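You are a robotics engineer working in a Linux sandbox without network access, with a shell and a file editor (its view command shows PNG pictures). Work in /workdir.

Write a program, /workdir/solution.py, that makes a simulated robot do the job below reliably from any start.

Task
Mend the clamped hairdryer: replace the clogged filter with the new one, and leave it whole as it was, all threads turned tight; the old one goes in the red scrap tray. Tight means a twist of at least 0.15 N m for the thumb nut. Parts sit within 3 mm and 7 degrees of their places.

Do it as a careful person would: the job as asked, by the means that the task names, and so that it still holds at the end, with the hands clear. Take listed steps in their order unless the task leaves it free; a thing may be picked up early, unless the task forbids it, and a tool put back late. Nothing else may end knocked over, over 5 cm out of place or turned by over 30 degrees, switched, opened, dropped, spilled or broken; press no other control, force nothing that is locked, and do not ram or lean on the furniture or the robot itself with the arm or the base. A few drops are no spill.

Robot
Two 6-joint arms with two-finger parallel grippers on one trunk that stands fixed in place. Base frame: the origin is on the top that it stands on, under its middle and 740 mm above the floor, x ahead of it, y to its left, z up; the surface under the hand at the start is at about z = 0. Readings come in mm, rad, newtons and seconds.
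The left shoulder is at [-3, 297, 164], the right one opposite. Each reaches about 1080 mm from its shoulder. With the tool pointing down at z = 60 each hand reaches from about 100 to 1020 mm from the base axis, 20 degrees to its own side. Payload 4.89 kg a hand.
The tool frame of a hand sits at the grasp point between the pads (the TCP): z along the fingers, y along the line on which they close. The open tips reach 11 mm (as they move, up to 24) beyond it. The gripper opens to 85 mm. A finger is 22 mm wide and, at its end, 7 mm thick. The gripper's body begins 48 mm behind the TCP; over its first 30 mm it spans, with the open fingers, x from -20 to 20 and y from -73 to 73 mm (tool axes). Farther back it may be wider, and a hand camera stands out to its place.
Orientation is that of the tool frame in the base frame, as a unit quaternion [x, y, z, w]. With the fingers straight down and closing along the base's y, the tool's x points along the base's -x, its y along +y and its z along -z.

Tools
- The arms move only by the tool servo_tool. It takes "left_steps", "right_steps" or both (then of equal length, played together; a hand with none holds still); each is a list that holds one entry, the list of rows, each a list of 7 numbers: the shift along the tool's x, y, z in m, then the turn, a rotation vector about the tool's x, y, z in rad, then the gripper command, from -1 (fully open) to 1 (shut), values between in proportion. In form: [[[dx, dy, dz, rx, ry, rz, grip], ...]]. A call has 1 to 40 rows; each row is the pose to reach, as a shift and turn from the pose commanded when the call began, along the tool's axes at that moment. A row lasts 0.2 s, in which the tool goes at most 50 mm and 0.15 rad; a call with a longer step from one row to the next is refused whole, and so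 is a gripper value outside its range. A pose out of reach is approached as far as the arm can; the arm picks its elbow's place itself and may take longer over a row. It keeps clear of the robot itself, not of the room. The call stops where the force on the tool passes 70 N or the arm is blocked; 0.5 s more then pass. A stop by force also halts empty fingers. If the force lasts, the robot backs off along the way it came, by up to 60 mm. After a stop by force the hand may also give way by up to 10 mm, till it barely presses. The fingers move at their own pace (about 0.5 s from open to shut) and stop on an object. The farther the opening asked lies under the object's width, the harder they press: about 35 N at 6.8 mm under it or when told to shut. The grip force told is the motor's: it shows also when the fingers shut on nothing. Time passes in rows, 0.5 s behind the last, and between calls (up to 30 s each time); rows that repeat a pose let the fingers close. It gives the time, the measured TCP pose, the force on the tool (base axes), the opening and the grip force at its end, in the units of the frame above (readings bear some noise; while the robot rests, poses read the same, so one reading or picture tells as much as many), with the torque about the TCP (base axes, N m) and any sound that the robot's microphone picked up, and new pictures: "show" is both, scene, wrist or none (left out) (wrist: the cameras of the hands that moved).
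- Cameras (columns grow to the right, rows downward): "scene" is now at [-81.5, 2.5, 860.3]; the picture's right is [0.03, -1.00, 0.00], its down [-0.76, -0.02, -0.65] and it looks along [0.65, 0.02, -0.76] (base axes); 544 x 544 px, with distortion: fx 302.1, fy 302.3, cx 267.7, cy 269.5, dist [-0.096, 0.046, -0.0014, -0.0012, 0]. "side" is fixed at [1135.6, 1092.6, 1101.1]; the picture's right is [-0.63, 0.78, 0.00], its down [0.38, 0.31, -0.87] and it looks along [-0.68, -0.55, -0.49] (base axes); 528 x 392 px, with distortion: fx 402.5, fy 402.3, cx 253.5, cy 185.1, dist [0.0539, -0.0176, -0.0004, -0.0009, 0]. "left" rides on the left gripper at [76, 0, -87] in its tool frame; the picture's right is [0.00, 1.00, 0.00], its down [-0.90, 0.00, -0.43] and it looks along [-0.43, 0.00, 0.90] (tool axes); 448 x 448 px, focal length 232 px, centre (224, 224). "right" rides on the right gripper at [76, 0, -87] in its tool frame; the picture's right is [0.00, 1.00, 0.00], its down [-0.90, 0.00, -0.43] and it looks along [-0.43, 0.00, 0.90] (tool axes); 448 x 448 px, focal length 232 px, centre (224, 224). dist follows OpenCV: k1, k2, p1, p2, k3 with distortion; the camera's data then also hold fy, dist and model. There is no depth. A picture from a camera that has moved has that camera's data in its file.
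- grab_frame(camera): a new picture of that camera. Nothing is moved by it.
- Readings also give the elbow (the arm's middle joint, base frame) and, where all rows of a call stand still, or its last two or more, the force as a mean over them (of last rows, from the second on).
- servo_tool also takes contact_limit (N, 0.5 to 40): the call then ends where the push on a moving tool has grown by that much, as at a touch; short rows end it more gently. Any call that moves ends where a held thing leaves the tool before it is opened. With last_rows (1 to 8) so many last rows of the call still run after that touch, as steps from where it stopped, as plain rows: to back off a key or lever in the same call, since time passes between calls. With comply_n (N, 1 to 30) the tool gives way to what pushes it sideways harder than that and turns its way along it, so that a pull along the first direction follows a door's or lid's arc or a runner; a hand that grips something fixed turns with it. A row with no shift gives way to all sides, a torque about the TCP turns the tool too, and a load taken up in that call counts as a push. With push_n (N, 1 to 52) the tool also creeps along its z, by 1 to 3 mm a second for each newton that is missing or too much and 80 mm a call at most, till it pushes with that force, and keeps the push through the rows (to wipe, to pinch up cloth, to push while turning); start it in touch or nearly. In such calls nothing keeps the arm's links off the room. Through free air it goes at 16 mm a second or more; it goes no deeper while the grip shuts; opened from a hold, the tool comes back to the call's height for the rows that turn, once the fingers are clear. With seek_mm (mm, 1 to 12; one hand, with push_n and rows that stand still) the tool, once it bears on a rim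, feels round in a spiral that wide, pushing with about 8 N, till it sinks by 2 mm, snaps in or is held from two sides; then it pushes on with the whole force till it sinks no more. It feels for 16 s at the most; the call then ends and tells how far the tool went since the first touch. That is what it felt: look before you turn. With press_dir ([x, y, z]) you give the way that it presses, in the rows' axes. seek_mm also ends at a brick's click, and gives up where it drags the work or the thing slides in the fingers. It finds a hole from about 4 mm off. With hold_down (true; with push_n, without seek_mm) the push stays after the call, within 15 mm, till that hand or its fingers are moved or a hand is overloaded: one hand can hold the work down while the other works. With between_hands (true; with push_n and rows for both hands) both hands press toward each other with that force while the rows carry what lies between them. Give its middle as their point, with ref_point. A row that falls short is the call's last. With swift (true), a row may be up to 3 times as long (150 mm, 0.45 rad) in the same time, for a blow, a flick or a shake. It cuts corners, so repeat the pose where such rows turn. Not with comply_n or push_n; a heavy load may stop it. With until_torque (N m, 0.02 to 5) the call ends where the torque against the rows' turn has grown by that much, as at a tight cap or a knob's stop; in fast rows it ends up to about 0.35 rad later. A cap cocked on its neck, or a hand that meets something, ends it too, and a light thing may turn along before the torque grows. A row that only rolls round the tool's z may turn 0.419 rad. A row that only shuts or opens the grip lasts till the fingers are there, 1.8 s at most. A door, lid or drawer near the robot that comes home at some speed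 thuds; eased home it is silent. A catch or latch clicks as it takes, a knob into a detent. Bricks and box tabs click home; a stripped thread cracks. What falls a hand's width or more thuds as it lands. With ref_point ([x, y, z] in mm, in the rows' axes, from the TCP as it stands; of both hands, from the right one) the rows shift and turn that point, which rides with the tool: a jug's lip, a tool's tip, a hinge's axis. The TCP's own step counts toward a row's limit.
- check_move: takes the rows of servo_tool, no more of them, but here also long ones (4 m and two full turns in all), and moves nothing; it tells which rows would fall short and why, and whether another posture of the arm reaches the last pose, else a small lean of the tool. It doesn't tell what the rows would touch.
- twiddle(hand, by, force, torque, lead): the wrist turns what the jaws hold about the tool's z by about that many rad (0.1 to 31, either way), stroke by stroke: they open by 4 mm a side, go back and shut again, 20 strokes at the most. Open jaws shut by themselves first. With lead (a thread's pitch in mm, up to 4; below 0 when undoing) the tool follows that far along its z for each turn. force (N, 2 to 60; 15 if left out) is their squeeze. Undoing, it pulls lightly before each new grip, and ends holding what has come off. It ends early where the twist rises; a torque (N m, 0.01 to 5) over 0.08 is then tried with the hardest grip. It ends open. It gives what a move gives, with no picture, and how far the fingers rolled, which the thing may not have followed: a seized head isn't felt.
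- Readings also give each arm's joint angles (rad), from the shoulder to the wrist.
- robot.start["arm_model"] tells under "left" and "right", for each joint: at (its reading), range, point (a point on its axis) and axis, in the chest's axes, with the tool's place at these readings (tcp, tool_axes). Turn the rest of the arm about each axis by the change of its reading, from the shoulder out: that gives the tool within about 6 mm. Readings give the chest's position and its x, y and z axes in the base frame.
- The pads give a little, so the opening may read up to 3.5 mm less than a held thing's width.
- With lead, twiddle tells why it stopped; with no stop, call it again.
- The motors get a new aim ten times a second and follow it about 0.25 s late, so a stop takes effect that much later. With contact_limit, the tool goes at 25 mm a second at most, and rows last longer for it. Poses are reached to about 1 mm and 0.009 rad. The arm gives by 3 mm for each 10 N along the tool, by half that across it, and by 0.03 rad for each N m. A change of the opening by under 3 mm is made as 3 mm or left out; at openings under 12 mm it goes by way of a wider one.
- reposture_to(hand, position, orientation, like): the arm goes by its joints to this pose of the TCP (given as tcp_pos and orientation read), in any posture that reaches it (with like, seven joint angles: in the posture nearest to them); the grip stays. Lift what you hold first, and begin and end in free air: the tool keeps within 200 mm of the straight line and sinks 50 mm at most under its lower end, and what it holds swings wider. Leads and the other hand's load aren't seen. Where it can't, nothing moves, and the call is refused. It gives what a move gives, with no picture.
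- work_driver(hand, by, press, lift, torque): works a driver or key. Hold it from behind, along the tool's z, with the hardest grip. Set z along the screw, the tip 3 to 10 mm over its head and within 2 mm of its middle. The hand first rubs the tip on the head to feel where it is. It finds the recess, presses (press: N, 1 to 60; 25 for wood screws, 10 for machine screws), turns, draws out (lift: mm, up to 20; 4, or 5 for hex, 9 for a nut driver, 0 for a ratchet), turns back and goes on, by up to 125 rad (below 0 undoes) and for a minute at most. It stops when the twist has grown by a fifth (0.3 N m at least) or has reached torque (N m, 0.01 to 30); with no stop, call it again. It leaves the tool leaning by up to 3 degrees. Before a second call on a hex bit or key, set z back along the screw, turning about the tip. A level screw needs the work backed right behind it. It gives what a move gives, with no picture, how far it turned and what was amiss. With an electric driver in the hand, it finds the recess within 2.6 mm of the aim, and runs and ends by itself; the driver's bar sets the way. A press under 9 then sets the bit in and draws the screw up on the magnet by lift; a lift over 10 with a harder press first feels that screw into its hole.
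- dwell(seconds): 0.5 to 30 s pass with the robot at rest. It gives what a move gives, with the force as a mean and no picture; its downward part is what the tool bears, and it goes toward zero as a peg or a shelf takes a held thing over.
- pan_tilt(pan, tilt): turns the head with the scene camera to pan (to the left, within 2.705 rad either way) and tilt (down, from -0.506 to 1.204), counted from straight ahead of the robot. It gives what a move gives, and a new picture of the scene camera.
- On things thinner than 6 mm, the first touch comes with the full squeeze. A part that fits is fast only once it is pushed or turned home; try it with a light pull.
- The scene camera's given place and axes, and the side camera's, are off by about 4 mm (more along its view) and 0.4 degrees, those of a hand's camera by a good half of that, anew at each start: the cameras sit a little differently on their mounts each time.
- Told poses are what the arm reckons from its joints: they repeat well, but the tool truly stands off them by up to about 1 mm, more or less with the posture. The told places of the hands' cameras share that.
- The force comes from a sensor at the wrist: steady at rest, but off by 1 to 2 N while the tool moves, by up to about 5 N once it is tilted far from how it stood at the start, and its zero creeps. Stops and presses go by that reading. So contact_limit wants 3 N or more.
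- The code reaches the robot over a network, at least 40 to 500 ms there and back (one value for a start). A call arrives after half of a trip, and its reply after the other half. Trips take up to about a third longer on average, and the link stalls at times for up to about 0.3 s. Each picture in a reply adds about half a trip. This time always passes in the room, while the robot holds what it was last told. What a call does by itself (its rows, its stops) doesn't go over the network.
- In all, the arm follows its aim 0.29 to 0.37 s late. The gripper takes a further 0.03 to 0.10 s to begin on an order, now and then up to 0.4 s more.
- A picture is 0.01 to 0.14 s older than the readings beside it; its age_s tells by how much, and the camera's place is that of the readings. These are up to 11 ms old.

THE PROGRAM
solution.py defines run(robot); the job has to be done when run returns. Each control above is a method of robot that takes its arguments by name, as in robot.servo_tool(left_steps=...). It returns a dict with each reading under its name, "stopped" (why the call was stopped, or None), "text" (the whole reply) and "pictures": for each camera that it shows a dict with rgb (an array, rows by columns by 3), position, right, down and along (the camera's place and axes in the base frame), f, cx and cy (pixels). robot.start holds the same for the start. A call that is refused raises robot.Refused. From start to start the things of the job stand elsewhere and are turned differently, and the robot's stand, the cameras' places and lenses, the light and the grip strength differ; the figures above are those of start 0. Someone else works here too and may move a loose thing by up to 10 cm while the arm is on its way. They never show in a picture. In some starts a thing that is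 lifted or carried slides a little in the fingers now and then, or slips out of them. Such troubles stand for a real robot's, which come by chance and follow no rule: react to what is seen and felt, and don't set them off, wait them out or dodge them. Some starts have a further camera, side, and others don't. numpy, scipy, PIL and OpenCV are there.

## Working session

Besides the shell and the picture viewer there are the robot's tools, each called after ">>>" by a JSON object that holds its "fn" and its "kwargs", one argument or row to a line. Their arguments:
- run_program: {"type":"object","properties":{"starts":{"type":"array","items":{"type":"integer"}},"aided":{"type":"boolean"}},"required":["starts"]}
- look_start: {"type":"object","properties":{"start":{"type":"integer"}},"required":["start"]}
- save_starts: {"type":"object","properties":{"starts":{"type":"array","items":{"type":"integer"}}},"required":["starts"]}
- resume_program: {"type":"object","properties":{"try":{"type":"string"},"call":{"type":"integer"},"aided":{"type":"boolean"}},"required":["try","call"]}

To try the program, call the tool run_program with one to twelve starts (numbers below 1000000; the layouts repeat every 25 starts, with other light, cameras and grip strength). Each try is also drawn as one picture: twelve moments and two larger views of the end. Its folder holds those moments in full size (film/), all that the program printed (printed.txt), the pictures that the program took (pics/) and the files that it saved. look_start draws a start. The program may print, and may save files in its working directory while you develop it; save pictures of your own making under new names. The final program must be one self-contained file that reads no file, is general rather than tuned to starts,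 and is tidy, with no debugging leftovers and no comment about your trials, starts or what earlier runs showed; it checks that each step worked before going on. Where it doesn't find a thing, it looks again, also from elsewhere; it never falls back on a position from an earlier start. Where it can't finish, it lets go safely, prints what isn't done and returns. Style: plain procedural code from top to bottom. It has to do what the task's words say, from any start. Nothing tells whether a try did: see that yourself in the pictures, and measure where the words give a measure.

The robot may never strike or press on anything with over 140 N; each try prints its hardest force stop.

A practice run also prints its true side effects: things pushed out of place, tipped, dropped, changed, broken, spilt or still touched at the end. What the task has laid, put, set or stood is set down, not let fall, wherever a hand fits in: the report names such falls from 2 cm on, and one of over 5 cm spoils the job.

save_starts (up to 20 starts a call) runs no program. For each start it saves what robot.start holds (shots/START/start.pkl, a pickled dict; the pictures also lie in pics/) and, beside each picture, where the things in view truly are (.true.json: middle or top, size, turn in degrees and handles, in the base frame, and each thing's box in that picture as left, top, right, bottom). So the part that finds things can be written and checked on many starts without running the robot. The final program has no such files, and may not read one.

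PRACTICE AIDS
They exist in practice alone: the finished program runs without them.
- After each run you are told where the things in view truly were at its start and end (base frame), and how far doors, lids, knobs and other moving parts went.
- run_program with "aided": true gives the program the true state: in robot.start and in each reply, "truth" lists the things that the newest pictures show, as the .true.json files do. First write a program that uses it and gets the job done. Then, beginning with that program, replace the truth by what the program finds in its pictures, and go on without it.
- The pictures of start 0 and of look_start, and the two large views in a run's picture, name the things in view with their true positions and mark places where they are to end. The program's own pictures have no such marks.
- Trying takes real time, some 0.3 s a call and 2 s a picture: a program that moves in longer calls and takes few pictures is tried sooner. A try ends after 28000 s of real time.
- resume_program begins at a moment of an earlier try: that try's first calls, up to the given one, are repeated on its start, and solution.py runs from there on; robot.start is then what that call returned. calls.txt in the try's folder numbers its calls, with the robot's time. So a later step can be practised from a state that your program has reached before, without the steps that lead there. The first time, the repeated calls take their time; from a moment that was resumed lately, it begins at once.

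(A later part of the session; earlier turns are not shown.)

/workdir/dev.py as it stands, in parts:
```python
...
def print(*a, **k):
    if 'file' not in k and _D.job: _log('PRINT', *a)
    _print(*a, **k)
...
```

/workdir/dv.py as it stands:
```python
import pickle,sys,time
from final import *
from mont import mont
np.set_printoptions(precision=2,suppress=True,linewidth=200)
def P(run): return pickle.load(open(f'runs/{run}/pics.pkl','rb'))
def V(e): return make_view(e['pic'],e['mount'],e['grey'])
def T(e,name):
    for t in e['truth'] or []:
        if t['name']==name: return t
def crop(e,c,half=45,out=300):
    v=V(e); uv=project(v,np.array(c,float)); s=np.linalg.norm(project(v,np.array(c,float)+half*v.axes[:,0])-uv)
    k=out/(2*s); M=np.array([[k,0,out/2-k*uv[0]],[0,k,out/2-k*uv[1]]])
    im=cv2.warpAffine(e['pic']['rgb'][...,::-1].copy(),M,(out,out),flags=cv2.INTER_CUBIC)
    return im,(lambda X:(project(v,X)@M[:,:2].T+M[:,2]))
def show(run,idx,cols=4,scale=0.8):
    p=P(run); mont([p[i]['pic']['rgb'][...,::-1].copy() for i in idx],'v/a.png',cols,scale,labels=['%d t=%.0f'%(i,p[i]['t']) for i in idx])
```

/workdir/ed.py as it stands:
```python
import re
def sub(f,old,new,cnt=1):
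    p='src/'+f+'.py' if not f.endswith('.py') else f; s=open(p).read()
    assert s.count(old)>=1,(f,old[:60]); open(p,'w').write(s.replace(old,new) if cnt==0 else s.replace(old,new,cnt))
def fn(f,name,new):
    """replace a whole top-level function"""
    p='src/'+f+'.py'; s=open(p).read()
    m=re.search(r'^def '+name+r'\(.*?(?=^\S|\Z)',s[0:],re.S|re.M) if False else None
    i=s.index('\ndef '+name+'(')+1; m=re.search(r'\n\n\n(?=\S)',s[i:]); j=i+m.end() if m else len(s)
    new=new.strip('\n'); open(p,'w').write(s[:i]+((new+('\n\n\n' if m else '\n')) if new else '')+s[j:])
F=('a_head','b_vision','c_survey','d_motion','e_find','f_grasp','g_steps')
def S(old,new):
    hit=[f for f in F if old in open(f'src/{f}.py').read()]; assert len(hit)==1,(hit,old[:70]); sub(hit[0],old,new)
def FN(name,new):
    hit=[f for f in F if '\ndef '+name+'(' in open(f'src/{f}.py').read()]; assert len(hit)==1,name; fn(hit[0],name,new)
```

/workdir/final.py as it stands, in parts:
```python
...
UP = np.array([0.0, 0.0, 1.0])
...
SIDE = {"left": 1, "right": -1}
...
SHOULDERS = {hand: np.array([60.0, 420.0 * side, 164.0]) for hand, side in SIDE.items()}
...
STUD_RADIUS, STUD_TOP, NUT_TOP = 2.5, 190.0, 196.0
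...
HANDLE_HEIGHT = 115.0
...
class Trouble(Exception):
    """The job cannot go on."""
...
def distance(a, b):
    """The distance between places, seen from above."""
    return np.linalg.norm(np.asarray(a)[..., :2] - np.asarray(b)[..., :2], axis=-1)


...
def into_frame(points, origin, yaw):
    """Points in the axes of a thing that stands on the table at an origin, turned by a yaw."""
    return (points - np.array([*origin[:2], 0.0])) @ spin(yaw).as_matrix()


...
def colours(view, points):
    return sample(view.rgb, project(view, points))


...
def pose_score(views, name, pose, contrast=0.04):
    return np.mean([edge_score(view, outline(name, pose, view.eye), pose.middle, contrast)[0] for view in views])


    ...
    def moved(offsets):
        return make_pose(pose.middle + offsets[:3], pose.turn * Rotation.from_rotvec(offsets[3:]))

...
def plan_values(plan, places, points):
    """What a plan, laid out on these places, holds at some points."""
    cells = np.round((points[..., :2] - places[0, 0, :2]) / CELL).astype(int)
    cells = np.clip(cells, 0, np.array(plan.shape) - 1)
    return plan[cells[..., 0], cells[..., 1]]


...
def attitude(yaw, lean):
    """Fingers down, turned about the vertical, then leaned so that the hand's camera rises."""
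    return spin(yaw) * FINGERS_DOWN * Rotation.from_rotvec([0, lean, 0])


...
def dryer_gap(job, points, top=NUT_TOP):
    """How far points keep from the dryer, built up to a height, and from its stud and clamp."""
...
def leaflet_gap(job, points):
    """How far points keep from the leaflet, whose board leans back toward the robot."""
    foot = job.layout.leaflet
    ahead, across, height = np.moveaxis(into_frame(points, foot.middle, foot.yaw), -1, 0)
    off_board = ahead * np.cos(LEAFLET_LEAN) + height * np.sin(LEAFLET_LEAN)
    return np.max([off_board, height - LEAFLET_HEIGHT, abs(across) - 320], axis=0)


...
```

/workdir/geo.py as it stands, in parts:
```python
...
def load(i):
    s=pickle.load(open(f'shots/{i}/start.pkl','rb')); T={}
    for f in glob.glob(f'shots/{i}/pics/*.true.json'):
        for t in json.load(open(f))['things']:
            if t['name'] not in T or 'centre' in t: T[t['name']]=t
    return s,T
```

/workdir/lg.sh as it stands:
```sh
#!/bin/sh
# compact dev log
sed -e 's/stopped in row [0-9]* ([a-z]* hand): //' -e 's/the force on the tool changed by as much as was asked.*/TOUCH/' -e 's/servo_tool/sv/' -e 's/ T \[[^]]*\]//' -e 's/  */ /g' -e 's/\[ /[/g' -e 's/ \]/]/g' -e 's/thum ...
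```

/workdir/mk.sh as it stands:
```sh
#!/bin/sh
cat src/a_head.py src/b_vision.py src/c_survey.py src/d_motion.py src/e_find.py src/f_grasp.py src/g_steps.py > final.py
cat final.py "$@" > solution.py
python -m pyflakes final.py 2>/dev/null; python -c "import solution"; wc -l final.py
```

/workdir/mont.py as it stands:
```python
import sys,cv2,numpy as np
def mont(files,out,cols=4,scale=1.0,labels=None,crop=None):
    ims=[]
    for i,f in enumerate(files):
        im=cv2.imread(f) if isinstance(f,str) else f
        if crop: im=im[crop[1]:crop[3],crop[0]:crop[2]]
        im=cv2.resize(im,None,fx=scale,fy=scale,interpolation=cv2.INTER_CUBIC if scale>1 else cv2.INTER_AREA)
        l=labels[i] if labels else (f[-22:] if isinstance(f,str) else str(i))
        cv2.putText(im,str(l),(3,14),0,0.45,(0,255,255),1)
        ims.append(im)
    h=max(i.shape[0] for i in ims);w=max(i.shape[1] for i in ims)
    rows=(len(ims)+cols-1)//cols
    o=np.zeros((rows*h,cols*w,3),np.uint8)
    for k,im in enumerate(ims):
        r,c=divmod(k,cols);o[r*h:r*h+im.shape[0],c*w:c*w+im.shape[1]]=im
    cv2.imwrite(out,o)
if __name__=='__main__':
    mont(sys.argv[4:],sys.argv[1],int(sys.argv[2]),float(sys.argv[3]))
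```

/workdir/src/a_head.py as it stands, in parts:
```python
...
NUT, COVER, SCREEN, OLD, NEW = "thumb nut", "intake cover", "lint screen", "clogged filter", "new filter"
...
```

```bash
cd /workdir && cat > e9.py <<'EOF'
from ed import *
S('''    if not sightings:
        raise Trouble(f"the {name} is nowhere in sight")
''','''    else:
        job.vain_searches += 1
    if not sightings or job.vain_searches > 2:
        raise Trouble(f"the {name} is nowhere in plain sight")
''')
S('''    job.bumps = mishaps = 0
''','''    job.bumps = job.vain_searches = mishaps = 0
''')
S('''nut_stopped=False, bumps=0,
''','''nut_stopped=False, bumps=0, vain_searches=0,
''')
S('''    """Find a part: where it was last, then all over the table. On the dryer it is looked for with this hand."""
''','''    """Find a part: where it was last, then all over the table. On the dryer it is looked for with this hand.

    A doubtful sighting is followed up only if the whole table shows nothing better.
    """
''')
EOF
python e9.py && ./mk.sh && awk 'length>120{print FILENAME": "FNR": "length": "$0}' final.py; ls runs/*/pics.pkl 2>/dev/null | wc -l; for s in 2 10 1 12; do echo == $s; ./lg.sh 021_start$s 170 | grep -E "STAGE|PRINT|TOUCH|find|BLOCK" | grep -B4 -A3 "drawn out"; done
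```

```text
1469 final.py
final.py: 307: 125:         return max((moved(np.array(offsets)) for offsets in choices), key=lambda other: pose_score(views, name, other, 0.12))
final.py: 545: 124:         aim = attitude(start_yaw + share * (yaw - start_yaw), 0) * Rotation.from_rotvec(slant + share * (end_slant - slant))
final.py: 683: 122:         view.grey = np.median(colours(view, places[plan_values(job.layout.room, job.layout.places, places) > 15]), axis=0)
final.py: 707: 124:             return np.concatenate([np.ravel(errors) / 0.2, guess[:3] / 3, guess[3:6] / 0.005, [(guess[8] - NUT_TOP) / 0.4]])
final.py: 787: 123:     return into_frame(np.array([*place[:2], 0]), foot.middle, foot.yaw)[0] > -90 and distance(place, SHOULDERS[hand]) > 270
final.py: 840: 123:         if (guess.score > 0.33 and len(chosen) < 3 and all(distance(guess.middle, place) > apart for place, apart in taken)
final.py: 841: 122:                 and leaflet_gap(job, guess.middle) > -10 and plan_values(layout.inland, layout.places, guess.middle) > 0):
final.py: 1021: 121:     """The ways to lay shut fingertips on a part and draw it toward the wrist, the one into the most open place first."""
final.py: 1032: 122:             drags.append(SimpleNamespace(hand=hand, place=place, yaw=yaw, lean=lean, opening=0.0, pull=pull, merit=merit))
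final.py: 1040: 121:     places = places[(SIDE[hand] * (places[:, 1] - job.axis[1]) > 0) & (dryer_gap(job, places + HANDLE_HEIGHT * UP) > 104)
final.py: 1041: 131:                     & (into_frame(places, layout.leaflet.middle, layout.leaflet.yaw)[:, 0] > 30) & (leaflet_gap(job, places) > 90)]
8
== 2
1052.1 find nut pic 113 [512.4 -35.2 17.5] tilt 1.7 sc 0.89 ERR [-1.6 -0.2 0.5] ttilt 0
1070.6 sv right [508.3 -37.6 42.7] F [-1.1, -1.2, 0.0] w 35.2 0.0 TOUCH
1070.6 PRINT The nut: the fingers met something on the way.
1077.9 find nut pic 117 [513.4 -34.4 15.4] tilt 1.6 sc 0.94 ERR [-0.6 0.6 -1.6] ttilt 0
1105.4 PRINT The nut: it lay in a cramped place and has been drawn out.
1117.1 find nut pic 119 [500.8 -55.6 7.6] tilt 1.3 sc 0.72 ERR [-3.2 -2.6 -3.4] ttilt 36
1169.8 sv right [450.1 -128.7 27.] F [-0.1, -0.6, 1.5] w 26.0 20.4 TOUCH
1178.4 find nut pic 124 [440.6 -128.6 2.3] tilt 1.9 sc 0.93 ERR [-0.4 0.4 -4.7] ttilt 0
== 10
1361.3 find cover pic 117 [439.2 9.6 14.1] tilt 4.7 sc 0.71 ERR [0.2 0.6 -0.9] ttilt 0
1407.2 sv left [547.3 -151.6 205.9] F [-1.4, 0.3, -0.1] w 59.1 43.7 TOUCH
1432.5 find cover pic 123 [546.7 -150.9 168.2] tilt 1.3 sc 0.54 ERR [-0.3 0.1 1.2] ttilt 0
1438.8 find nut pic 126 [518.1 -107.8 17.3] tilt 4.0 sc 0.93 ERR [0.1 0.2 0.3] ttilt 0
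1472.0 PRINT The nut: it lay in a cramped place and has been drawn out.
1487.9 find nut pic 128 [510.1 -93.8 16.8] tilt 1.7 sc 0.95 ERR [-0.9 0.2 -0.2] ttilt 0
1548.9 sv left [448.4 15.3 28.6] F [-0.6, 0.4, 1.7] w 25.7 43.4 TOUCH
1560.9 find nut pic 133 [436. 8.8 6.1] tilt 0.4 sc 0.93 ERR [-1. -0.2 -0.9] ttilt 0
== 1
 701.2 find screen pic 73 [377.7 302.9 1.9] tilt 0.7 sc 0.91 ERR [-0.3 -0.1 -3.1] ttilt 0
 741.6 STAGE drop screen on at [39.3 34.4 223.9]
 741.6 PRINT The screen: it slipped out of the fingers.
 831.2 find screen pic 82 [560.3 -133.2 14.3] tilt 1.7 sc 0.90 ERR [0.3 -0.2 -0.7] ttilt 180
 863.0 PRINT The screen: it lay in a cramped place and has been drawn out.
 892.7 find screen pic 85 [532.1 -101.7 13.9] tilt 20.0 sc 0.92 ERR [0.1 0.3 -0.1] ttilt 159
 930.0 sv left [581.2 -179. 217.] F [-0.8, 0.6, 0.1] w 52.1 20.8 TOUCH
 940.3 find screen pic 91 [581.2 -179.4 170.3] tilt 4.0 sc 0.72 ERR [1.2 -0.4 -1.7] ttilt 180
== 12
1271.5 PRINT The cover: the hand has no room to take it where it lies.
1293.4 find cover pic 108 [593.6 -83.2 15.1] tilt 163.8 sc 0.80 ERR [2.6 2.8 -9.9] ttilt 180
1345.4 PRINT The cover: it is no longer where it was seen.
1368.7 find cover pic 113 [595.1 -84.7 14.8] tilt 161.7 sc 0.81 ERR [4.1 1.3 -10.2] ttilt 180
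1396.8 PRINT The cover: it lay in a cramped place and has been drawn out.
1438.1 find cover pic 116 [538.1 -121.6 19.6] tilt 167.4 sc 0.82 ERR [0.1 0.4 -0.4] ttilt 169
1518.7 sv right [563.1 -383.5 38.7] F [-1.0, 0.6, 1.1] w 58.8 19.5 TOUCH
1749.7 find cover pic 133 [510.8 -464.6 15.1] tilt 178.5 sc 0.86
--
2123.9 find nut pic 165 [617.6 -79.8 16.8] tilt 1.2 sc 0.96 ERR [-0.4 0.2 -0.2] ttilt 0
2146.3 sv right [618.1 -88. 52.] F [0.3, -2.2, -0.6] w 34.6 0.0 TOUCH
2146.3 PRINT The nut: the fingers met something on the way.
2156.4 find nut pic 169 [617.7 -79.7 17.4] tilt 1.8 sc 0.93 ERR [-0.3 0.3 0.4] ttilt 0
2182.7 PRINT The nut: it lay in a cramped place and has been drawn out.
2193.0 find nut pic 171 [614.3 -110.2 10.2] tilt 1.4 sc 0.62 ERR [0.3 -5.2 -1.8] ttilt 44
2241.9 sv right [656.2 -359.9 25.6] F [-0.5, 0.5, 1.1] w 25.9 19.4 TOUCH
2252.4 find nut pic 176 [645.3 -360.9 6.7] tilt 0.5 sc 0.93 ERR [0.3 0.1 -0.3] ttilt 0
```

```bash
cd /workdir && ls -la runs/*/pics.pkl; cat > t16.py <<'EOF'
from dv import *
import glob
for f in sorted(glob.glob('runs/*/pics.pkl')):
    run=f.split('/')[1]
    p=P(run)
    s=[(i,T(e,SCREEN)['tilt']) for i,e in enumerate(p) if T(e,SCREEN) and T(e,SCREEN).get('tilt',0)>150]
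    print(run,len(p),s[:10])
EOF
python t16.py; ls shots | head -30; python - <<'EOF'
import json,glob
f=sorted(glob.glob('/workdir/shots/0/*.true.json')+glob.glob('/workdir/shots/0/pics/*.true.json'))
print(f)
for t in json.load(open(f[0])): print(t)
EOF
```

```text
-rw-r--r-- 1 agent agent  1811706 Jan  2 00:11 runs/013_start1/pics.pkl
-rw-r--r-- 1 agent agent 22899290 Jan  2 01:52 runs/015_start36/pics.pkl
-rw-r--r-- 1 agent agent 18719778 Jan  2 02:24 runs/016_start0/pics.pkl
-rw-r--r-- 1 agent agent 38045457 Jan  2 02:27 runs/016_start1/pics.pkl
-rw-r--r-- 1 agent agent 39254079 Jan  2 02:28 runs/016_start10/pics.pkl
-rw-r--r-- 1 agent agent 33214172 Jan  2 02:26 runs/016_start2/pics.pkl
-rw-r--r-- 1 agent agent 37443806 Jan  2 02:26 runs/016_start3/pics.pkl
-rw-r--r-- 1 agent agent 27173486 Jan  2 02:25 runs/016_start7/pics.pkl
013_start1 3 []
015_start36 38 []
016_start0 31 []
016_start1 63 []
016_start10 65 []
016_start2 55 []
016_start3 62 []
016_start7 45 []
0
1
10
11
12
13
14
15
16
17
18
19
2
20
21
22
23
24
3
5
6
7
8
9
['/workdir/shots/0/pics/000_left.true.json', '/workdir/shots/0/pics/000_right.true.json', '/workdir/shots/0/pics/000_scene.true.json', '/workdir/shots/0/pics/000_side.true.json']
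time_s
things
```

```bash
cd /workdir && cat > e10.py <<'EOF'
from ed import *
S('''        return max((moved(np.array(offsets)) for offsets in choices), key=lambda other: pose_score(views, name, other, 0.12))
''','''        return max(map(moved, np.array(list(choices))), key=lambda other: pose_score(views, name, other, 0.12))
''')
S('''        aim = attitude(start_yaw + share * (yaw - start_yaw), 0) * Rotation.from_rotvec(slant + share * (end_slant - slant))
''','''        aim = attitude(start_yaw + share * (yaw - start_yaw), 0)
        aim = aim * Rotation.from_rotvec(slant + share * (end_slant - slant))
''')
S('''        view.grey = np.median(colours(view, places[plan_values(job.layout.room, job.layout.places, places) > 15]), axis=0)
        job.greys[hand] = view.grey
''','''        bare = places[plan_values(job.layout.room, job.layout.places, places) > 15]
        job.greys[hand] = view.grey = np.median(colours(view, bare), axis=0)
''')
S('''            return np.concatenate([np.ravel(errors) / 0.2, guess[:3] / 3, guess[3:6] / 0.005, [(guess[8] - NUT_TOP) / 0.4]])
''','''            return np.hstack([np.ravel(errors) / 0.2, guess[:3] / 3, guess[3:6] / 0.005, (guess[8] - NUT_TOP) / 0.4])
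''')
S('''    foot = job.layout.leaflet
    return into_frame(np.array([*place[:2], 0]), foot.middle, foot.yaw)[0] > -90 and distance(place, SHOULDERS[hand]) > 270
''','''    foot = job.layout.leaflet
    ahead = into_frame(np.array([*place[:2], 0]), foot.middle, foot.yaw)[0]
    return ahead > -90 and distance(place, SHOULDERS[hand]) > 270
''')
S('''        if (guess.score > 0.33 and len(chosen) < 3 and all(distance(guess.middle, place) > apart for place, apart in taken)
                and leaflet_gap(job, guess.middle) > -10 and plan_values(layout.inland, layout.places, guess.middle) > 0):
            chosen.append(guess)
            taken.append((guess.middle, 20))
''','''        middle = guess.middle
        if (guess.score > 0.33 and len(chosen) < 3 and all(distance(middle, place) > apart for place, apart in taken)
                and leaflet_gap(job, middle) > -10 and plan_values(layout.inland, layout.places, middle) > 0):
            chosen.append(guess)
            taken.append((middle, 20))
''')
S('''    """The ways to lay shut fingertips on a part and draw it toward the wrist, the one into the most open place first."""
''','''    """The ways to lay shut fingertips on a part and draw it toward the wrist, into the most open place first."""
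''')
S('''            drags.append(SimpleNamespace(hand=hand, place=place, yaw=yaw, lean=lean, opening=0.0, pull=pull, merit=merit))
''','''            drags.append(SimpleNamespace(hand=hand, place=place, yaw=yaw, lean=lean, opening=0.0,
                                         pull=pull, merit=merit))
''')
S('''    places = places[(SIDE[hand] * (places[:, 1] - job.axis[1]) > 0) & (dryer_gap(job, places + HANDLE_HEIGHT * UP) > 104)
                    & (into_frame(places, layout.leaflet.middle, layout.leaflet.yaw)[:, 0] > 30) & (leaflet_gap(job, places) > 90)]
''','''    places = places[SIDE[hand] * (places[:, 1] - job.axis[1]) > 0]
    places = places[(dryer_gap(job, places + HANDLE_HEIGHT * UP) > 104) & (leaflet_gap(job, places) > 90)]
    places = places[into_frame(places, layout.leaflet.middle, layout.leaflet.yaw)[:, 0] > 30]
''')
EOF
python e10.py && ./mk.sh dev.py stage.py && awk 'length>120{print FILENAME": "FNR": "length": "$0}' final.py; python - <<'EOF'
import ast,re
s=open('/workdir/final.py').read(); t=ast.parse(s)
names=[n.name for n in t.body if isinstance(n,(ast.FunctionDef,ast.ClassDef))]
for n in t.body:
    if isinstance(n,ast.Assign):
        for x in ast.walk(n.targets[0]):
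            if isinstance(x,ast.Name): names.append(x.id)
print([n for n in names if len(re.findall(r'\b'+n+r'\b',s))<2])
EOF
```

```text
1474 final.py
['run']
```

>>> {"fn": "run_program", "kwargs": {
  "starts": [0,6,1,13,5,9],
  "aided": true
}}

```text
start 0: the program ran to its end; ended at 1397 s after 551 calls; force stops 0; side effects: none; picture: runs/022_start0/film.png
truly, at the start (base frame, mm): clamped hairdryer middle [579.0, -32.0, 95.0], turned 31.0 degrees; new filter middle [588.0, -280.0, 12.0], turned -76.0 degrees; lint screen middle [555.0, -61.0, 172.0], turned 31.0 degrees; intake cover middle [555.0, -61.0, 167.0], turned 31.0 degrees; thumb nut middle [555.0, -61.0, 189.0], turned 31.0 degrees; red scrap tray top [614.0, 231.0, 5.0], turned 67.0 degrees; dryer leaflet middle [311.0, -5.0, 133.0], turned 91.0 degrees
truly, at the end (base frame, mm): clamped hairdryer middle [578.0, -33.0, 95.0], turned 31.0 degrees; new filter middle [554.0, -61.0, 160.0], turned -76.0 degrees; lint screen middle [554.0, -61.0, 172.0], turned 31.0 degrees; intake cover middle [554.0, -61.0, 167.0], turned 39.0 degrees; thumb nut middle [554.0, -61.0, 189.0], turned 53.0 degrees; clogged filter middle [614.0, 231.0, 12.0], turned 31.0 degrees; red scrap tray top [614.0, 231.0, 5.0], turned 67.0 degrees; spares tray middle [563.0, -272.0, 6.0], turned 102.0 degrees; red scrap tray middle [614.0, 231.0, 11.0], turned 67.0 degrees
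The intake cover: staged.
The thumb nut: staged.
The hairdryer is mended.
pics 120 real 2120 cpu 121 sim 1396

start 6: the program ran to its end; ended at 1522 s after 615 calls; force stops 0; side effects: none; picture: runs/022_start6/film.png
truly, at the start (base frame, mm): clamped hairdryer middle [504.0, -25.0, 95.0], turned 122.0 degrees; new filter middle [509.0, -329.0, 12.0], turned 140.0 degrees; lint screen middle [532.0, -49.0, 172.0], turned 122.0 degrees; intake cover middle [532.0, -49.0, 167.0], turned 122.0 degrees; thumb nut middle [532.0, -49.0, 189.0], turned 122.0 degrees; red scrap tray top [501.0, 200.0, 5.0], turned 88.0 degrees; spares tray middle [548.0, -309.0, 6.0], turned 92.0 degrees; red scrap tray middle [501.0, 200.0, 11.0], turned 88.0 degrees
truly, at the end (base frame, mm): clamped hairdryer middle [503.0, -26.0, 95.0], turned 121.0 degrees; new filter middle [532.0, -50.0, 160.0], turned 143.0 degrees; lint screen middle [532.0, -49.0, 172.0], turned 149.0 degrees; intake cover middle [532.0, -49.0, 167.0], turned 95.0 degrees; thumb nut middle [532.0, -50.0, 189.0], turned 5.0 degrees; clogged filter middle [500.0, 200.0, 12.0], turned 122.0 degrees; red scrap tray top [501.0, 200.0, 5.0], turned 88.0 degrees; spares tray middle [548.0, -309.0, 6.0], turned 92.0 degrees; red scrap tray middle [501.0, 200.0, 11.0], turned 88.0 degrees
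truly, parts that move: pink aftercare box inner wall turns from 90 (shut) to 0 (open) degrees: 0 at the start, 0 to 0 on the way, 0 at the end
The lint screen: staged.
The intake cover: staged.
The thumb nut: staged.
The thumb nut: the right hand met something on its way.
The hairdryer is mended.
pics 129 real 2092 cpu 145 sim 1522

start 1: the program ran to its end; ended at 1302 s after 553 calls; force stops 0; side effects: none; picture: runs/022_start1/film.png
truly, at the start (base frame, mm): clamped hairdryer middle [584.0, -142.0, 95.0], turned 65.0 degrees; new filter middle [505.0, -346.0, 12.0], turned -20.0 degrees; lint screen middle [580.0, -179.0, 172.0], turned 65.0 degrees; intake cover middle [580.0, -179.0, 167.0], turned 65.0 degrees; thumb nut middle [580.0, -179.0, 189.0], turned 65.0 degrees; red scrap tray top [545.0, 151.0, 5.0], turned 79.0 degrees; spares tray middle [508.0, -390.0, 6.0], turned 70.0 degrees; red scrap tray middle [545.0, 151.0, 11.0], turned 79.0 degrees; dryer leaflet middle [226.0, -67.0, 133.0], turned 99.0 degrees
truly, at the end (base frame, mm): 
truly, parts that move: pink aftercare box lid turns from 90 (shut) to 0 (open) degrees: 0 at the start, 0 to 0 on the way, 0 at the end; pink aftercare box lid flap turns from 90 (shut) to 0 (open) degrees: 0 at the start, 0 to 0 on the way, 0 at the end
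The clogged filter: staged.
The new filter: staged.
The thumb nut: the left hand met something on its way.
The thumb nut: it is no longer where it was seen.
The thumb nut: staged.
The hairdryer is mended.
pics 122 real 2000 cpu 87 sim 1302

start 13: the program ran to its end; ended at 1691 s after 640 calls; force stops 0; side effects: none; picture: runs/022_start13/film.png
truly, at the start (base frame, mm): clamped hairdryer middle [464.0, -52.0, 95.0], turned 108.0 degrees; new filter middle [459.0, -371.0, 12.0], turned -14.0 degrees; lint screen middle [486.0, -82.0, 172.0], turned 108.0 degrees; intake cover middle [486.0, -82.0, 167.0], turned 108.0 degrees; thumb nut middle [486.0, -82.0, 189.0], turned 108.0 degrees; red scrap tray top [524.0, 178.0, 5.0], turned 101.0 degrees; spares tray middle [515.0, -394.0, 6.0], turned 109.0 degrees; red scrap tray middle [524.0, 178.0, 11.0], turned 101.0 degrees
truly, at the end (base frame, mm): clamped hairdryer middle [465.0, -53.0, 95.0], turned 107.0 degrees; lint screen middle [488.0, -83.0, 172.0], turned 105.0 degrees; intake cover middle [487.0, -83.0, 167.0], turned 100.0 degrees; thumb nut middle [487.0, -83.0, 189.0], turned 125.0 degrees; clogged filter middle [522.0, 179.0, 12.0], turned 60.0 degrees; red scrap tray top [524.0, 178.0, 5.0], turned 101.0 degrees; spares tray middle [515.0, -392.0, 6.0], turned 108.0 degrees; red scrap tray middle [524.0, 178.0, 11.0], turned 101.0 degrees
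The clogged filter: staged.
The new filter: the right hand was stopped: stopped in row 8 (right hand): the arm was blocked (upper arm on something outside); the commanded pose is now the measured one.
The thumb nut: it slipped out of the fingers.
The thumb nut: staged.
The hairdryer is mended.
pics 139 real 2428 cpu 189 sim 1691

start 5: the program ran to its end; ended at 1345 s after 535 calls; force stops 0; side effects: none; picture: runs/022_start5/film.png
truly, at the start (base frame, mm): clamped hairdryer middle [613.0, 69.0, 95.0], turned 57.0 degrees; new filter middle [532.0, -276.0, 12.0], turned 73.0 degrees; lint screen middle [604.0, 33.0, 172.0], turned 57.0 degrees; intake cover middle [604.0, 33.0, 167.0], turned 57.0 degrees; thumb nut middle [604.0, 33.0, 189.0], turned 57.0 degrees; red scrap tray top [588.0, 277.0, 5.0], turned 91.0 degrees; red scrap tray middle [588.0, 277.0, 11.0], turned 91.0 degrees; spares tray middle [567.0, -285.0, 6.0], turned 91.0 degrees; dryer leaflet middle [301.0, 26.0, 133.0], turned 101.0 degrees
truly, at the end (base frame, mm): clamped hairdryer middle [613.0, 67.0, 95.0], turned 57.0 degrees; new filter middle [604.0, 31.0, 160.0], turned 76.0 degrees; intake cover middle [604.0, 31.0, 167.0], turned 86.0 degrees; thumb nut middle [604.0, 31.0, 189.0], turned -89.0 degrees; clogged filter middle [586.0, 278.0, 12.0], turned 56.0 degrees; red scrap tray top [588.0, 277.0, 5.0], turned 91.0 degrees; red scrap tray middle [588.0, 277.0, 11.0], turned 91.0 degrees; spares tray middle [567.0, -285.0, 6.0], turned 91.0 degrees
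The intake cover: staged.
The thumb nut: staged.
The thumb nut: there is no free place for it.
The hairdryer is mended.
pics 120 real 1986 cpu 124 sim 1344

start 9: the program ran to its end; ended at 1243 s after 520 calls; force stops 0; side effects: none; picture: runs/022_start9/film.png
truly, at the start (base frame, mm): clamped hairdryer middle [616.0, -42.0, 95.0], turned 114.0 degrees; new filter middle [554.0, -304.0, 12.0], turned -74.0 degrees; lint screen middle [641.0, -69.0, 172.0], turned 114.0 degrees; intake cover middle [641.0, -69.0, 167.0], turned 114.0 degrees; thumb nut middle [641.0, -69.0, 189.0], turned 114.0 degrees; red scrap tray top [592.0, 234.0, 5.0], turned 86.0 degrees; red scrap tray middle [592.0, 234.0, 11.0], turned 86.0 degrees; dryer leaflet middle [298.0, 15.0, 133.0], turned 100.0 degrees; spares tray middle [551.0, -289.0, 6.0], turned 105.0 degrees
truly, at the end (base frame, mm): clamped hairdryer middle [616.0, -43.0, 95.0], turned 114.0 degrees; new filter middle [642.0, -70.0, 160.0], turned -135.0 degrees; lint screen middle [642.0, -70.0, 172.0], turned 81.0 degrees; intake cover middle [642.0, -70.0, 167.0], turned 111.0 degrees; thumb nut middle [641.0, -70.0, 189.0], turned 154.0 degrees; clogged filter middle [591.0, 235.0, 12.0], turned 113.0 degrees; red scrap tray top [592.0, 234.0, 5.0], turned 86.0 degrees; red scrap tray middle [592.0, 234.0, 11.0], turned 86.0 degrees; spares tray middle [551.0, -289.0, 6.0], turned 105.0 degrees
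The new filter: staged.
The lint screen: staged.
The intake cover: staged.
The hairdryer is mended.
pics 116 real 1972 cpu 92 sim 1243
```

```bash
cd /workdir && for s in 0 6 1 13 5 9; do echo == $s; ./lg.sh 022_start$s 170 | grep -E "find nut|STAGE nut" | tail -9 | cut -c1-110; done; echo; ./lg.sh 022_start13 260 | grep -B8 -A6 "was stopped" ; ./lg.sh 022_start1 200 | grep -B6 -A6 "met something"; ./lg.sh 022_start6 200 | grep -B6 -A4 "met something"
```

```text
== 0
 232.4 find nut pic 23 [555. -60.7 193.2] tilt 0.8 sc 0.89 ERR [0. 0.3 0.2] ttilt 0
 305.4 find nut pic 26 [521.4 104.8 8.1] tilt 1.5 sc 0.94 ERR [-0.6 -0.2 1.1] ttilt 0
 937.7 find nut pic 89 [521.6 104.9 6.7] tilt 0.6 sc 0.95 ERR [-0.4 -0.1 -0.3] ttilt 0
 966.4 STAGE nut 1.0 [540.4 109.9 24.5] 0.2617993877991494 tilt 85.97852243815018
1059.1 find nut pic 98 [523. 104.7 13.1] tilt 90.8 sc 0.58 ERR [0. -0.3 0.1] ttilt 90
1135.0 find nut pic 103 [522.4 104.8 6.] tilt 2.2 sc 0.95 ERR [0.4 -0.2 -1.] ttilt 0
1255.6 find nut pic 109 [554.2 -60.9 192.4] tilt 0.6 sc 0.89 ERR [0.2 0.1 0.4] ttilt 0
1341.2 find nut pic 112 [554.7 -60.9 188.4] tilt 1.3 sc 0.82 ERR [0.7 0.1 -0.6] ttilt 0
1370.6 find nut pic 115 [554.2 -60.9 189.1] tilt 0.5 sc 0.82 ERR [0.2 0.1 0.1] ttilt 0
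== 6
 229.9 find nut pic 23 [532.4 -48.5 193.3] tilt 1.8 sc 0.84 ERR [0.4 0.5 -0.7] ttilt 0
 305.6 find nut pic 26 [426.2 -176.4 6.7] tilt 1.7 sc 0.93 ERR [-0.8 0.6 -0.3] ttilt 0
1074.9 find nut pic 100 [426.2 -176.4 6.8] tilt 1.3 sc 0.93 ERR [-0.8 0.6 -0.2] ttilt 0
1106.3 STAGE nut 1.0 [445.5 -177. 23.9] 0.0 tilt 85.89617928019845
1168.5 find nut pic 107 [426.9 -175.4 13.4] tilt 89.7 sc 0.55 ERR [-0.1 0.6 0.4] ttilt 90
1241.1 find nut pic 112 [418.3 -172.9 7.] tilt 1.8 sc 0.93 ERR [-0.7 1.1 -0.] ttilt 0
1374.9 find nut pic 118 [532.6 -49. 192.] tilt 1.0 sc 0.84 ERR [0.6 -0. 0.] ttilt 0
1456.5 find nut pic 121 [531.6 -49.2 189.4] tilt 2.5 sc 0.82 ERR [-0.4 -0.2 0.4] ttilt 0
1490.2 find nut pic 124 [531.8 -49.2 189.] tilt 2.1 sc 0.81 ERR [-0.2 0.8 0.] ttilt 0
== 1
 753.3 find nut pic 82 [430. -44.4 4.] tilt 1.3 sc 0.94 ERR [1. 0.6 -3.] ttilt 0
 773.4 find nut pic 85 [430. -44.3 5.5] tilt 2.8 sc 0.95 ERR [1. 0.7 -1.5] ttilt 0
 799.7 find nut pic 89 [480. -34. 7.1] tilt 1.9 sc 0.95 ERR [1. 1. 0.1] ttilt 0
 828.3 STAGE nut 1.5 [465.9 -13.1 62.] 0.5235987755982988 tilt 115.00565118559904
 853.0 find nut pic 94 [463.4 -13. 6.4] tilt 1.4 sc 0.94
 998.2 find nut pic 103 [457.6 -8.7 11.9] tilt 88.7 sc 0.55 ERR [1.6 0.3 -1.1] ttilt 90
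1066.8 find nut pic 108 [429. -44. 4.8] tilt 1.3 sc 0.90
1186.3 find nut pic 114 [580.7 -178.3 191.3] tilt 1.8 sc 0.81 ERR [0.7 0.7 -0.7] ttilt 0
1273.6 find nut pic 117 [580.4 -178.5 189.1] tilt 0.4 sc 0.80 ERR [0.4 0.5 0.1] ttilt 0
== 13
 317.5 find nut pic 26 [330. 309.1 5.1] tilt 0.6 sc 0.94 ERR [-0. 0.1 -1.9] ttilt 0
 920.6 find nut pic 88 [329.9 309.1 6.7] tilt 1.6 sc 0.95 ERR [-0.1 0.1 -0.3] ttilt 0
 984.5 find nut pic 93 [325.4 318.2 7.3] tilt 0.8 sc 0.94 ERR [-0.6 0.2 0.3] ttilt 0
1018.7 STAGE nut 1.5 [351. 314.6 62.] 0.2617993877991494 tilt 114.76338238134832
1045.7 find nut pic 98 [341.7 311.9 7.] tilt 2.0 sc 0.93 ERR [-0.3 -0.1 0.] ttilt 180
1376.4 find nut pic 120 [332. 313.1 13.] tilt 89.0 sc 0.60 ERR [-0. 0.1 0.] ttilt 90
1439.4 find nut pic 125 [335.7 308.3 7.6] tilt 1.7 sc 0.93 ERR [-0.3 0.3 0.6] ttilt 0
1565.8 find nut pic 131 [487.6 -82.6 191.4] tilt 0.9 sc 0.87 ERR [0.6 0.4 -0.6] ttilt 0
1657.9 find nut pic 134 [487.2 -82.5 189.1] tilt 1.0 sc 0.88 ERR [0.2 0.5 0.1] ttilt 0
== 5
 224.4 find nut pic 23 [603.2 33. 194.] tilt 1.8 sc 0.87 ERR [-0.8 0. -0.] ttilt 0
 297.3 find nut pic 26 [674.2 -117.1 8.3] tilt 0.3 sc 0.94 ERR [-0.8 -0.1 1.3] ttilt 0
 893.2 find nut pic 89 [674.2 -117.1 8.] tilt 0.8 sc 0.94 ERR [-0.8 -0.1 1.] ttilt 0
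 922.8 STAGE nut 1.0 [684.8 -133.9 23.9] -1.0471975511965976 tilt 86.11861510033548
1012.1 find nut pic 98 [674.9 -116.9 13.6] tilt 87.9 sc 0.56 ERR [-0.1 1.1 0.6] ttilt 90
1072.5 find nut pic 103 [690.4 -116.8 7.1] tilt 0.6 sc 0.94 ERR [-0.6 0.2 0.1] ttilt 0
1191.5 find nut pic 109 [603.2 32.6 192.1] tilt 1.2 sc 0.88 ERR [-0.8 0.6 0.1] ttilt 0
1271.8 find nut pic 112 [603.4 32. 188.7] tilt 0.2 sc 0.87 ERR [-0.6 1. -0.3] ttilt 0
1311.1 find nut pic 115 [603.3 31.9 188.6] tilt 1.9 sc 0.87 ERR [-0.7 0.9 -0.4] ttilt 0
== 9
 54.8 find nut pic 17 [641.4 -68.7 189.3] tilt 1.4 sc 0.85 ERR [0.4 0.3 0.3] ttilt 0
 137.1 find nut pic 20 [641.5 -68.5 191.9] tilt 1.4 sc 0.85 ERR [0.5 0.5 0.9] ttilt 0
 220.4 find nut pic 23 [641.2 -68.8 194.3] tilt 2.0 sc 0.85 ERR [0.2 0.2 1.3] ttilt 0
 305.9 find nut pic 26 [653.6 417.4 6.9] tilt 1.4 sc 0.93 ERR [-0.4 0.4 -0.1] ttilt 0
 978.9 find nut pic 99 [654. 417.4 5.9] tilt 1.2 sc 0.93 ERR [-0. 0.4 -1.1] ttilt 0
1098.6 find nut pic 105 [641.1 -68.8 192.9] tilt 0.3 sc 0.84 ERR [0.1 1.2 0.9] ttilt 0
1188.5 find nut pic 108 [641.5 -69. 189.1] tilt 1.8 sc 0.86 ERR [0.5 1. 0.1] ttilt 0
1215.8 find nut pic 111 [641.4 -69.1 189.6] tilt 0.7 sc 0.86 ERR [0.4 0.9 0.6] ttilt 0

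 652.1 recheck 6 new pic 61 [0.9 0.2 0.] [458. -370.6 12.5] tilt 0.0 sc 0.83 ERR [-1. 0.4 0.5] ttilt 0
 652.1 recheck 2.4 new pic 61 [0.4 0.2 0.] [458. -370.6 12.5] tilt 0.0 sc 0.83 ERR [-1. 0.4 0.5] ttilt 0
 652.1 grasps right 275 yaw 0.00 lean 0.00 open 66 z 35.0 cost 1.1
 660.6 recheck 3 new pic 62 [-0.2 -0.8 0.] [457.8 -371.4 12.5] tilt 0.0 sc 0.79 ERR [-1.2 -0.4 0.5] ttilt 0
 665.6 sv right [457.8 -363.2 30.3] F [-1.0, 1.8, 0.1] w 42.0 0.3 the held thing left the tool; the commanded pose is now th
 670.7 STAGE new 1.5 [586.7 -219.6 62.] -0.5235987755982988 tilt 114.34953732002644
 678.7 sv right [615.2 -234.1 81.4] F [0.9, 1.0, 0.5] w 43.5 1.8 the arm was blocked (upper arm on something outside); the c
 678.7 BLOCKED [614.3 -235.6 78.] -0.52 1.50 at [615.2 -234.1 81.4] -0.27 0.78 [0.009, 0.744, 0.0, 1.232, 1.216, 1.375, 0.202] time: 678.7 left_tcp_pos: [485.4, 290.4, 389.2] left_orientation: [0.0, 1.0, -0.004, 0.002] left_wrist_force: [0.0, 0.4, 0.5] left_to
 678.7 PRINT The new: the right hand was stopped: the arm was blocked (upper arm on something outside); the commanded pose is now the measured one.
 688.8 sv right [571.2 -209.7 38.2] F [0.4, 0.9, 0.5] w 43.5 2.4 TOUCH
 694.0 set down right [570. -210. 0.] yaw 0.00 lean 0.00 swing 0.15
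 696.7 find new pic 64 [565.2 -209.6 6.7] tilt 3.6 sc 0.92 ERR [-0.8 -0.6 -1.3] ttilt 0
 696.7 grasps right 606 yaw 0.00 lean 0.00 open 66 z 24.0 cost -1.4
 700.0 stud [486.1 -82.7 190.] off [-0.1 -0. 0.] 0.77
 700.0 tray spares (array([512.4, -390.8]), 17) [([515.0, -392.0, 6.0], 108.0)]
 749.7 find cover pic 80 [581.9 -178.5 166.3] tilt 2.0 sc 0.66 ERR [1.9 0.5 -0.7] ttilt 0
 753.3 find nut pic 82 [430. -44.4 4.] tilt 1.3 sc 0.94 ERR [1. 0.6 -3.] ttilt 0
 753.3 grasps left 574 yaw 0.00 lean 0.00 open 41 z 26.0 cost -1.4
 755.8 stud [580.8 -178.5 190.] off [0. -0.3 0.] 0.81
 755.8 grasps left 574 yaw 0.00 lean 0.00 open 41 z 26.0 cost -1.4
 767.2 sv left [399.4 -63.5 96.8] F [-0.9, 0.6, 0.0] w 40.2 0.0 TOUCH
 767.2 PRINT The nut: the left hand met something on its way.
 773.4 find nut pic 85 [430. -44.3 5.5] tilt 2.8 sc 0.95 ERR [1. 0.7 -1.5] ttilt 0
 773.4 grasps left 574 yaw 0.00 lean 0.00 open 41 z 26.0 cost -1.4
 776.0 stud [580.8 -178.7 190.] off [-0. -0.2 0.] 0.85
 776.0 grasps left 574 yaw 0.00 lean 0.00 open 41 z 26.0 cost -1.4
 790.2 recheck 6 nut pic 87 [5.6 -5.2 0.] [435.6 -49.5 7.] tilt 0.0 sc 0.09 ERR [-43.4 -14.5 0.] ttilt 0
 790.2 reject nut pic 87 [435.6 -49.5 7.] tilt 0.0 sc 0.09 ERR [-43.4 -14.5 0.] ttilt 0
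1179.6 grasps right 36 yaw 0.01 lean 0.75 open 41 z 24.7 cost 7.3
1193.4 recheck 6 nut pic 109 [0.4 0.8 0.] [427.3 -174.6 13.3] tilt 90.0 sc 0.60 ERR [0.3 1.4 0.3] ttilt 90
1193.4 recheck 2.4 nut pic 109 [0.3 0.7 0.] [427.3 -174.7 13.3] tilt 90.0 sc 0.60 ERR [0.3 1.3 0.3] ttilt 90
1193.4 grasps right 36 yaw 0.00 lean 0.75 open 41 z 24.7 cost 7.3
1200.9 recheck 3 nut pic 110 [0.4 -0.7 0.] [427.6 -175.3 13.3] tilt 90.0 sc 0.52 ERR [0.6 0.7 0.3] ttilt 90
1220.3 sv right [404.1 -163.7 107.] F [-1.0, -0.2, -0.1] w 25.5 24.0 the arm was blocked (forearm on something outside); the co
1220.3 PRINT The nut: the right hand met something on its way.
1238.2 set down right [426. -177. 0.] yaw 0.00 lean 0.00 swing 0.28
1241.1 find nut pic 112 [418.3 -172.9 7.] tilt 1.8 sc 0.93 ERR [-0.7 1.1 -0.] ttilt 0
1241.1 grasps right 552 yaw 0.00 lean 0.00 open 41 z 26.0 cost -1.4
1244.1 stud [533.3 -48.7 190.] off [0.1 0.1 0.] 0.78
```

View /workdir/runs/022_start1/film.png

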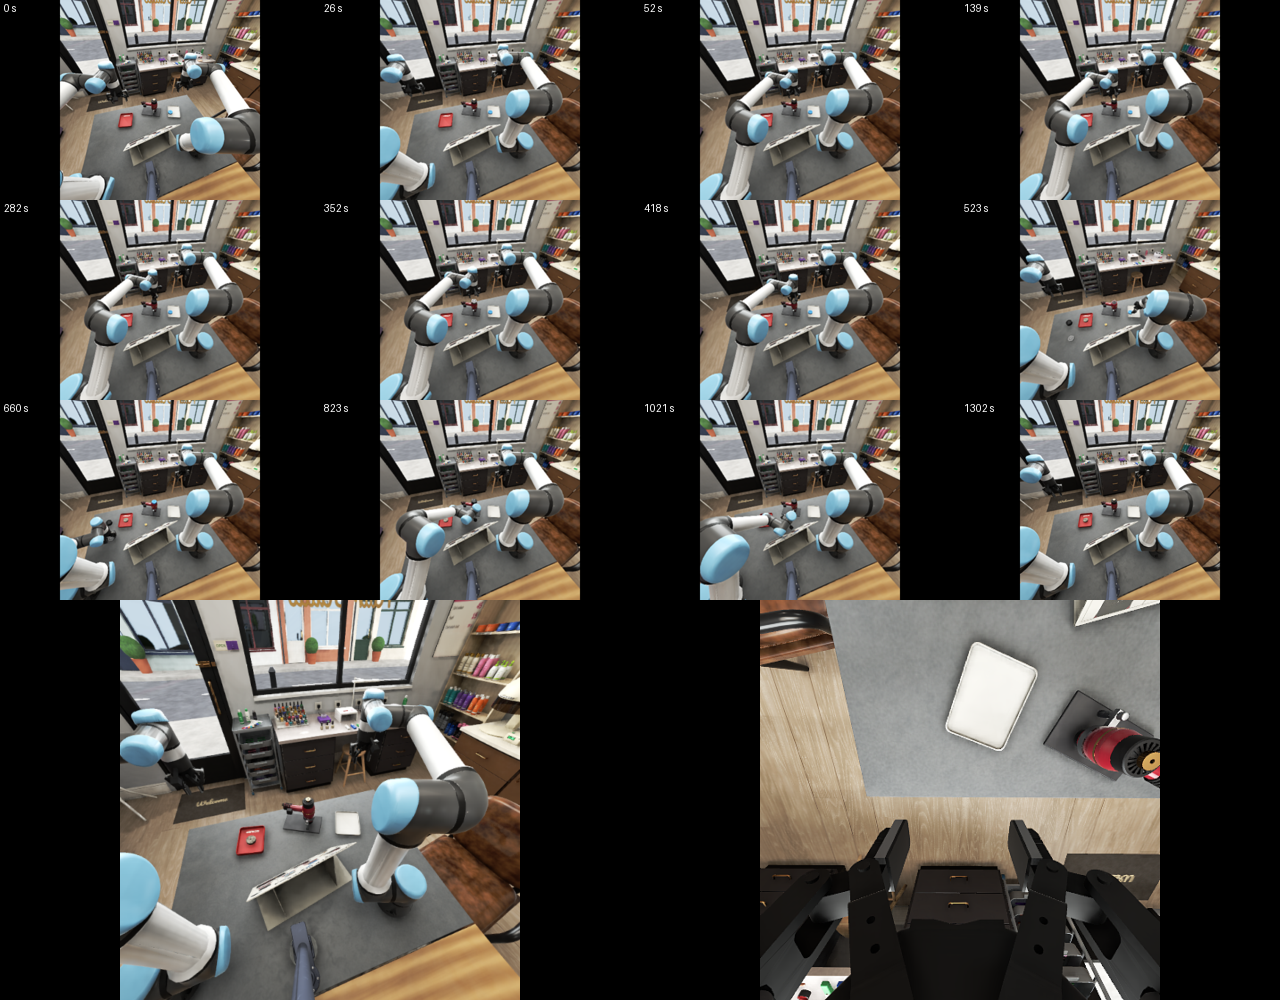

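```bash
cd /workdir && awk '{print}' runs/022_start1/calls.txt | grep -nE " 7(5[3-9]|6[0-9]|7[0-9]|8[0-9])\.[0-9]" | cut -c1-260; grep -E "^ *767" runs/022_start1/dev.txt; head -3 runs/022_start1/calls.txt | cut -c1-200; ./lg.sh 022_start1 | grep -E "set down|cal "; echo; grep -E "^ *1220.3" runs/022_start6/dev.txt;  ./lg.sh 022_start6 | grep -E "set down|cal "
```

```text
347:347 753.3 s servo_tool
348:348 753.3 s grab_frame
349:349 755.8 s servo_tool
350:350 755.9 s grab_frame
351:351 759.0 s servo_tool
352:352 760.5 s servo_tool
353:353 767.2 s servo_tool
354:354 769.0 s servo_tool
355:355 770.5 s servo_tool
356:356 772.0 s servo_tool
357:357 772.1 s grab_frame
358:358 773.4 s servo_tool
359:359 773.5 s grab_frame
360:360 776.0 s servo_tool
361:361 776.0 s grab_frame
362:362 780.1 s servo_tool
363:363 781.6 s servo_tool
364:364 788.8 s servo_tool
 767.2     servo_tool left [399.4 -63.5  96.8] F [-0.9, 0.6, 0.0] T [-0.06, -0.12, -0.06] w 40.2 0.0  stopped in row 11 (left hand): the force on the tool changed by as much as was asked; the 
 767.2 PRINT The thumb nut: the left hand met something on its way.
1 1.6 s servo_tool
2 3.8 s servo_tool
3 3.8 s grab_frame
 19.3 cal left [-1.5 0.1 1.9] [-0.2 0.3 0.1] [580.8 -178.2] handle 70 65.0 [580.0, -179.0, 189.0]
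 43.5 cal right [-0.2 4. -7.7] [-0.1 0.2 -0.1] [580.2 -179.3] handle 70 65.0 [580.0, -179.0, 189.0]
 302.2 set down left [429. -45. 0.] yaw 0.00 lean 0.00 swing 0.67
 344.6 set down left [579. 330. 0.] yaw 0.00 lean 0.00 swing -0.08
 387.6 set down left [378. 303. 0.] yaw 0.00 lean 0.00 swing -0.05
 497.4 set down left [544.8 153.5 5.] yaw 0.00 lean 0.00 swing 0.26
 925.6 set down left [456. -9. 0.] yaw 0.52 lean 1.00 swing 0.60
1061.5 set down left [429. -45. 0.] yaw 0.52 lean 1.00 swing 0.67

1220.3     servo_tool right [ 404.1 -163.7  107. ] F [-1.0, -0.2, -0.1] T [-0.02, -0.15, 0.09] w 25.5 24.0  stopped in row 10 (right hand): the arm was blocked (forearm on something outside); the co
1220.3 PRINT The thumb nut: the right hand met something on its way.
 22.5 cal left [0.5 0.9 -1.3] [0.4 0.2 -0.1] [532.4 -48.4] handle 123 122.0 [532.0, -49.0, 189.0]
 48.5 cal right [-1. 3.4 1.4] [0.4 0. 0.1] [532.5 -48.5] handle 124 122.0 [532.0, -49.0, 189.0]
 302.9 set down right [426. -177. 0.] yaw 0.00 lean 0.00 swing 0.28
 349.4 set down right [615. -168. 0.] yaw 0.00 lean 0.00 swing 0.21
 393.1 set down right [399. -357. 0.] yaw 0.00 lean 0.00 swing -0.21
 448.6 set down left [499.3 201.5 5.] yaw 0.00 lean 0.00 swing 0.19
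 697.9 set down right [597. -480. 0.] yaw 0.79 lean 1.00 swing -0.36
 911.3 set down right [615. -168. 0.] yaw -0.79 lean 1.00 swing 0.21
1008.0 set down right [615. -168. 0.] yaw -0.79 lean 1.00 swing 0.21
1238.2 set down right [426. -177. 0.] yaw 0.00 lean 0.00 swing 0.28
```

```bash
cd /workdir && ./mk.sh && cmp final.py solution.py && grep -nE "truth|_log|pickle|open\(" solution.py; rm -rf src_e10; cp -r src src_e10; md5sum solution.py
```

```text
1474 final.py
169c8bc2a1ceef9651309efca94999dc  solution.py
```

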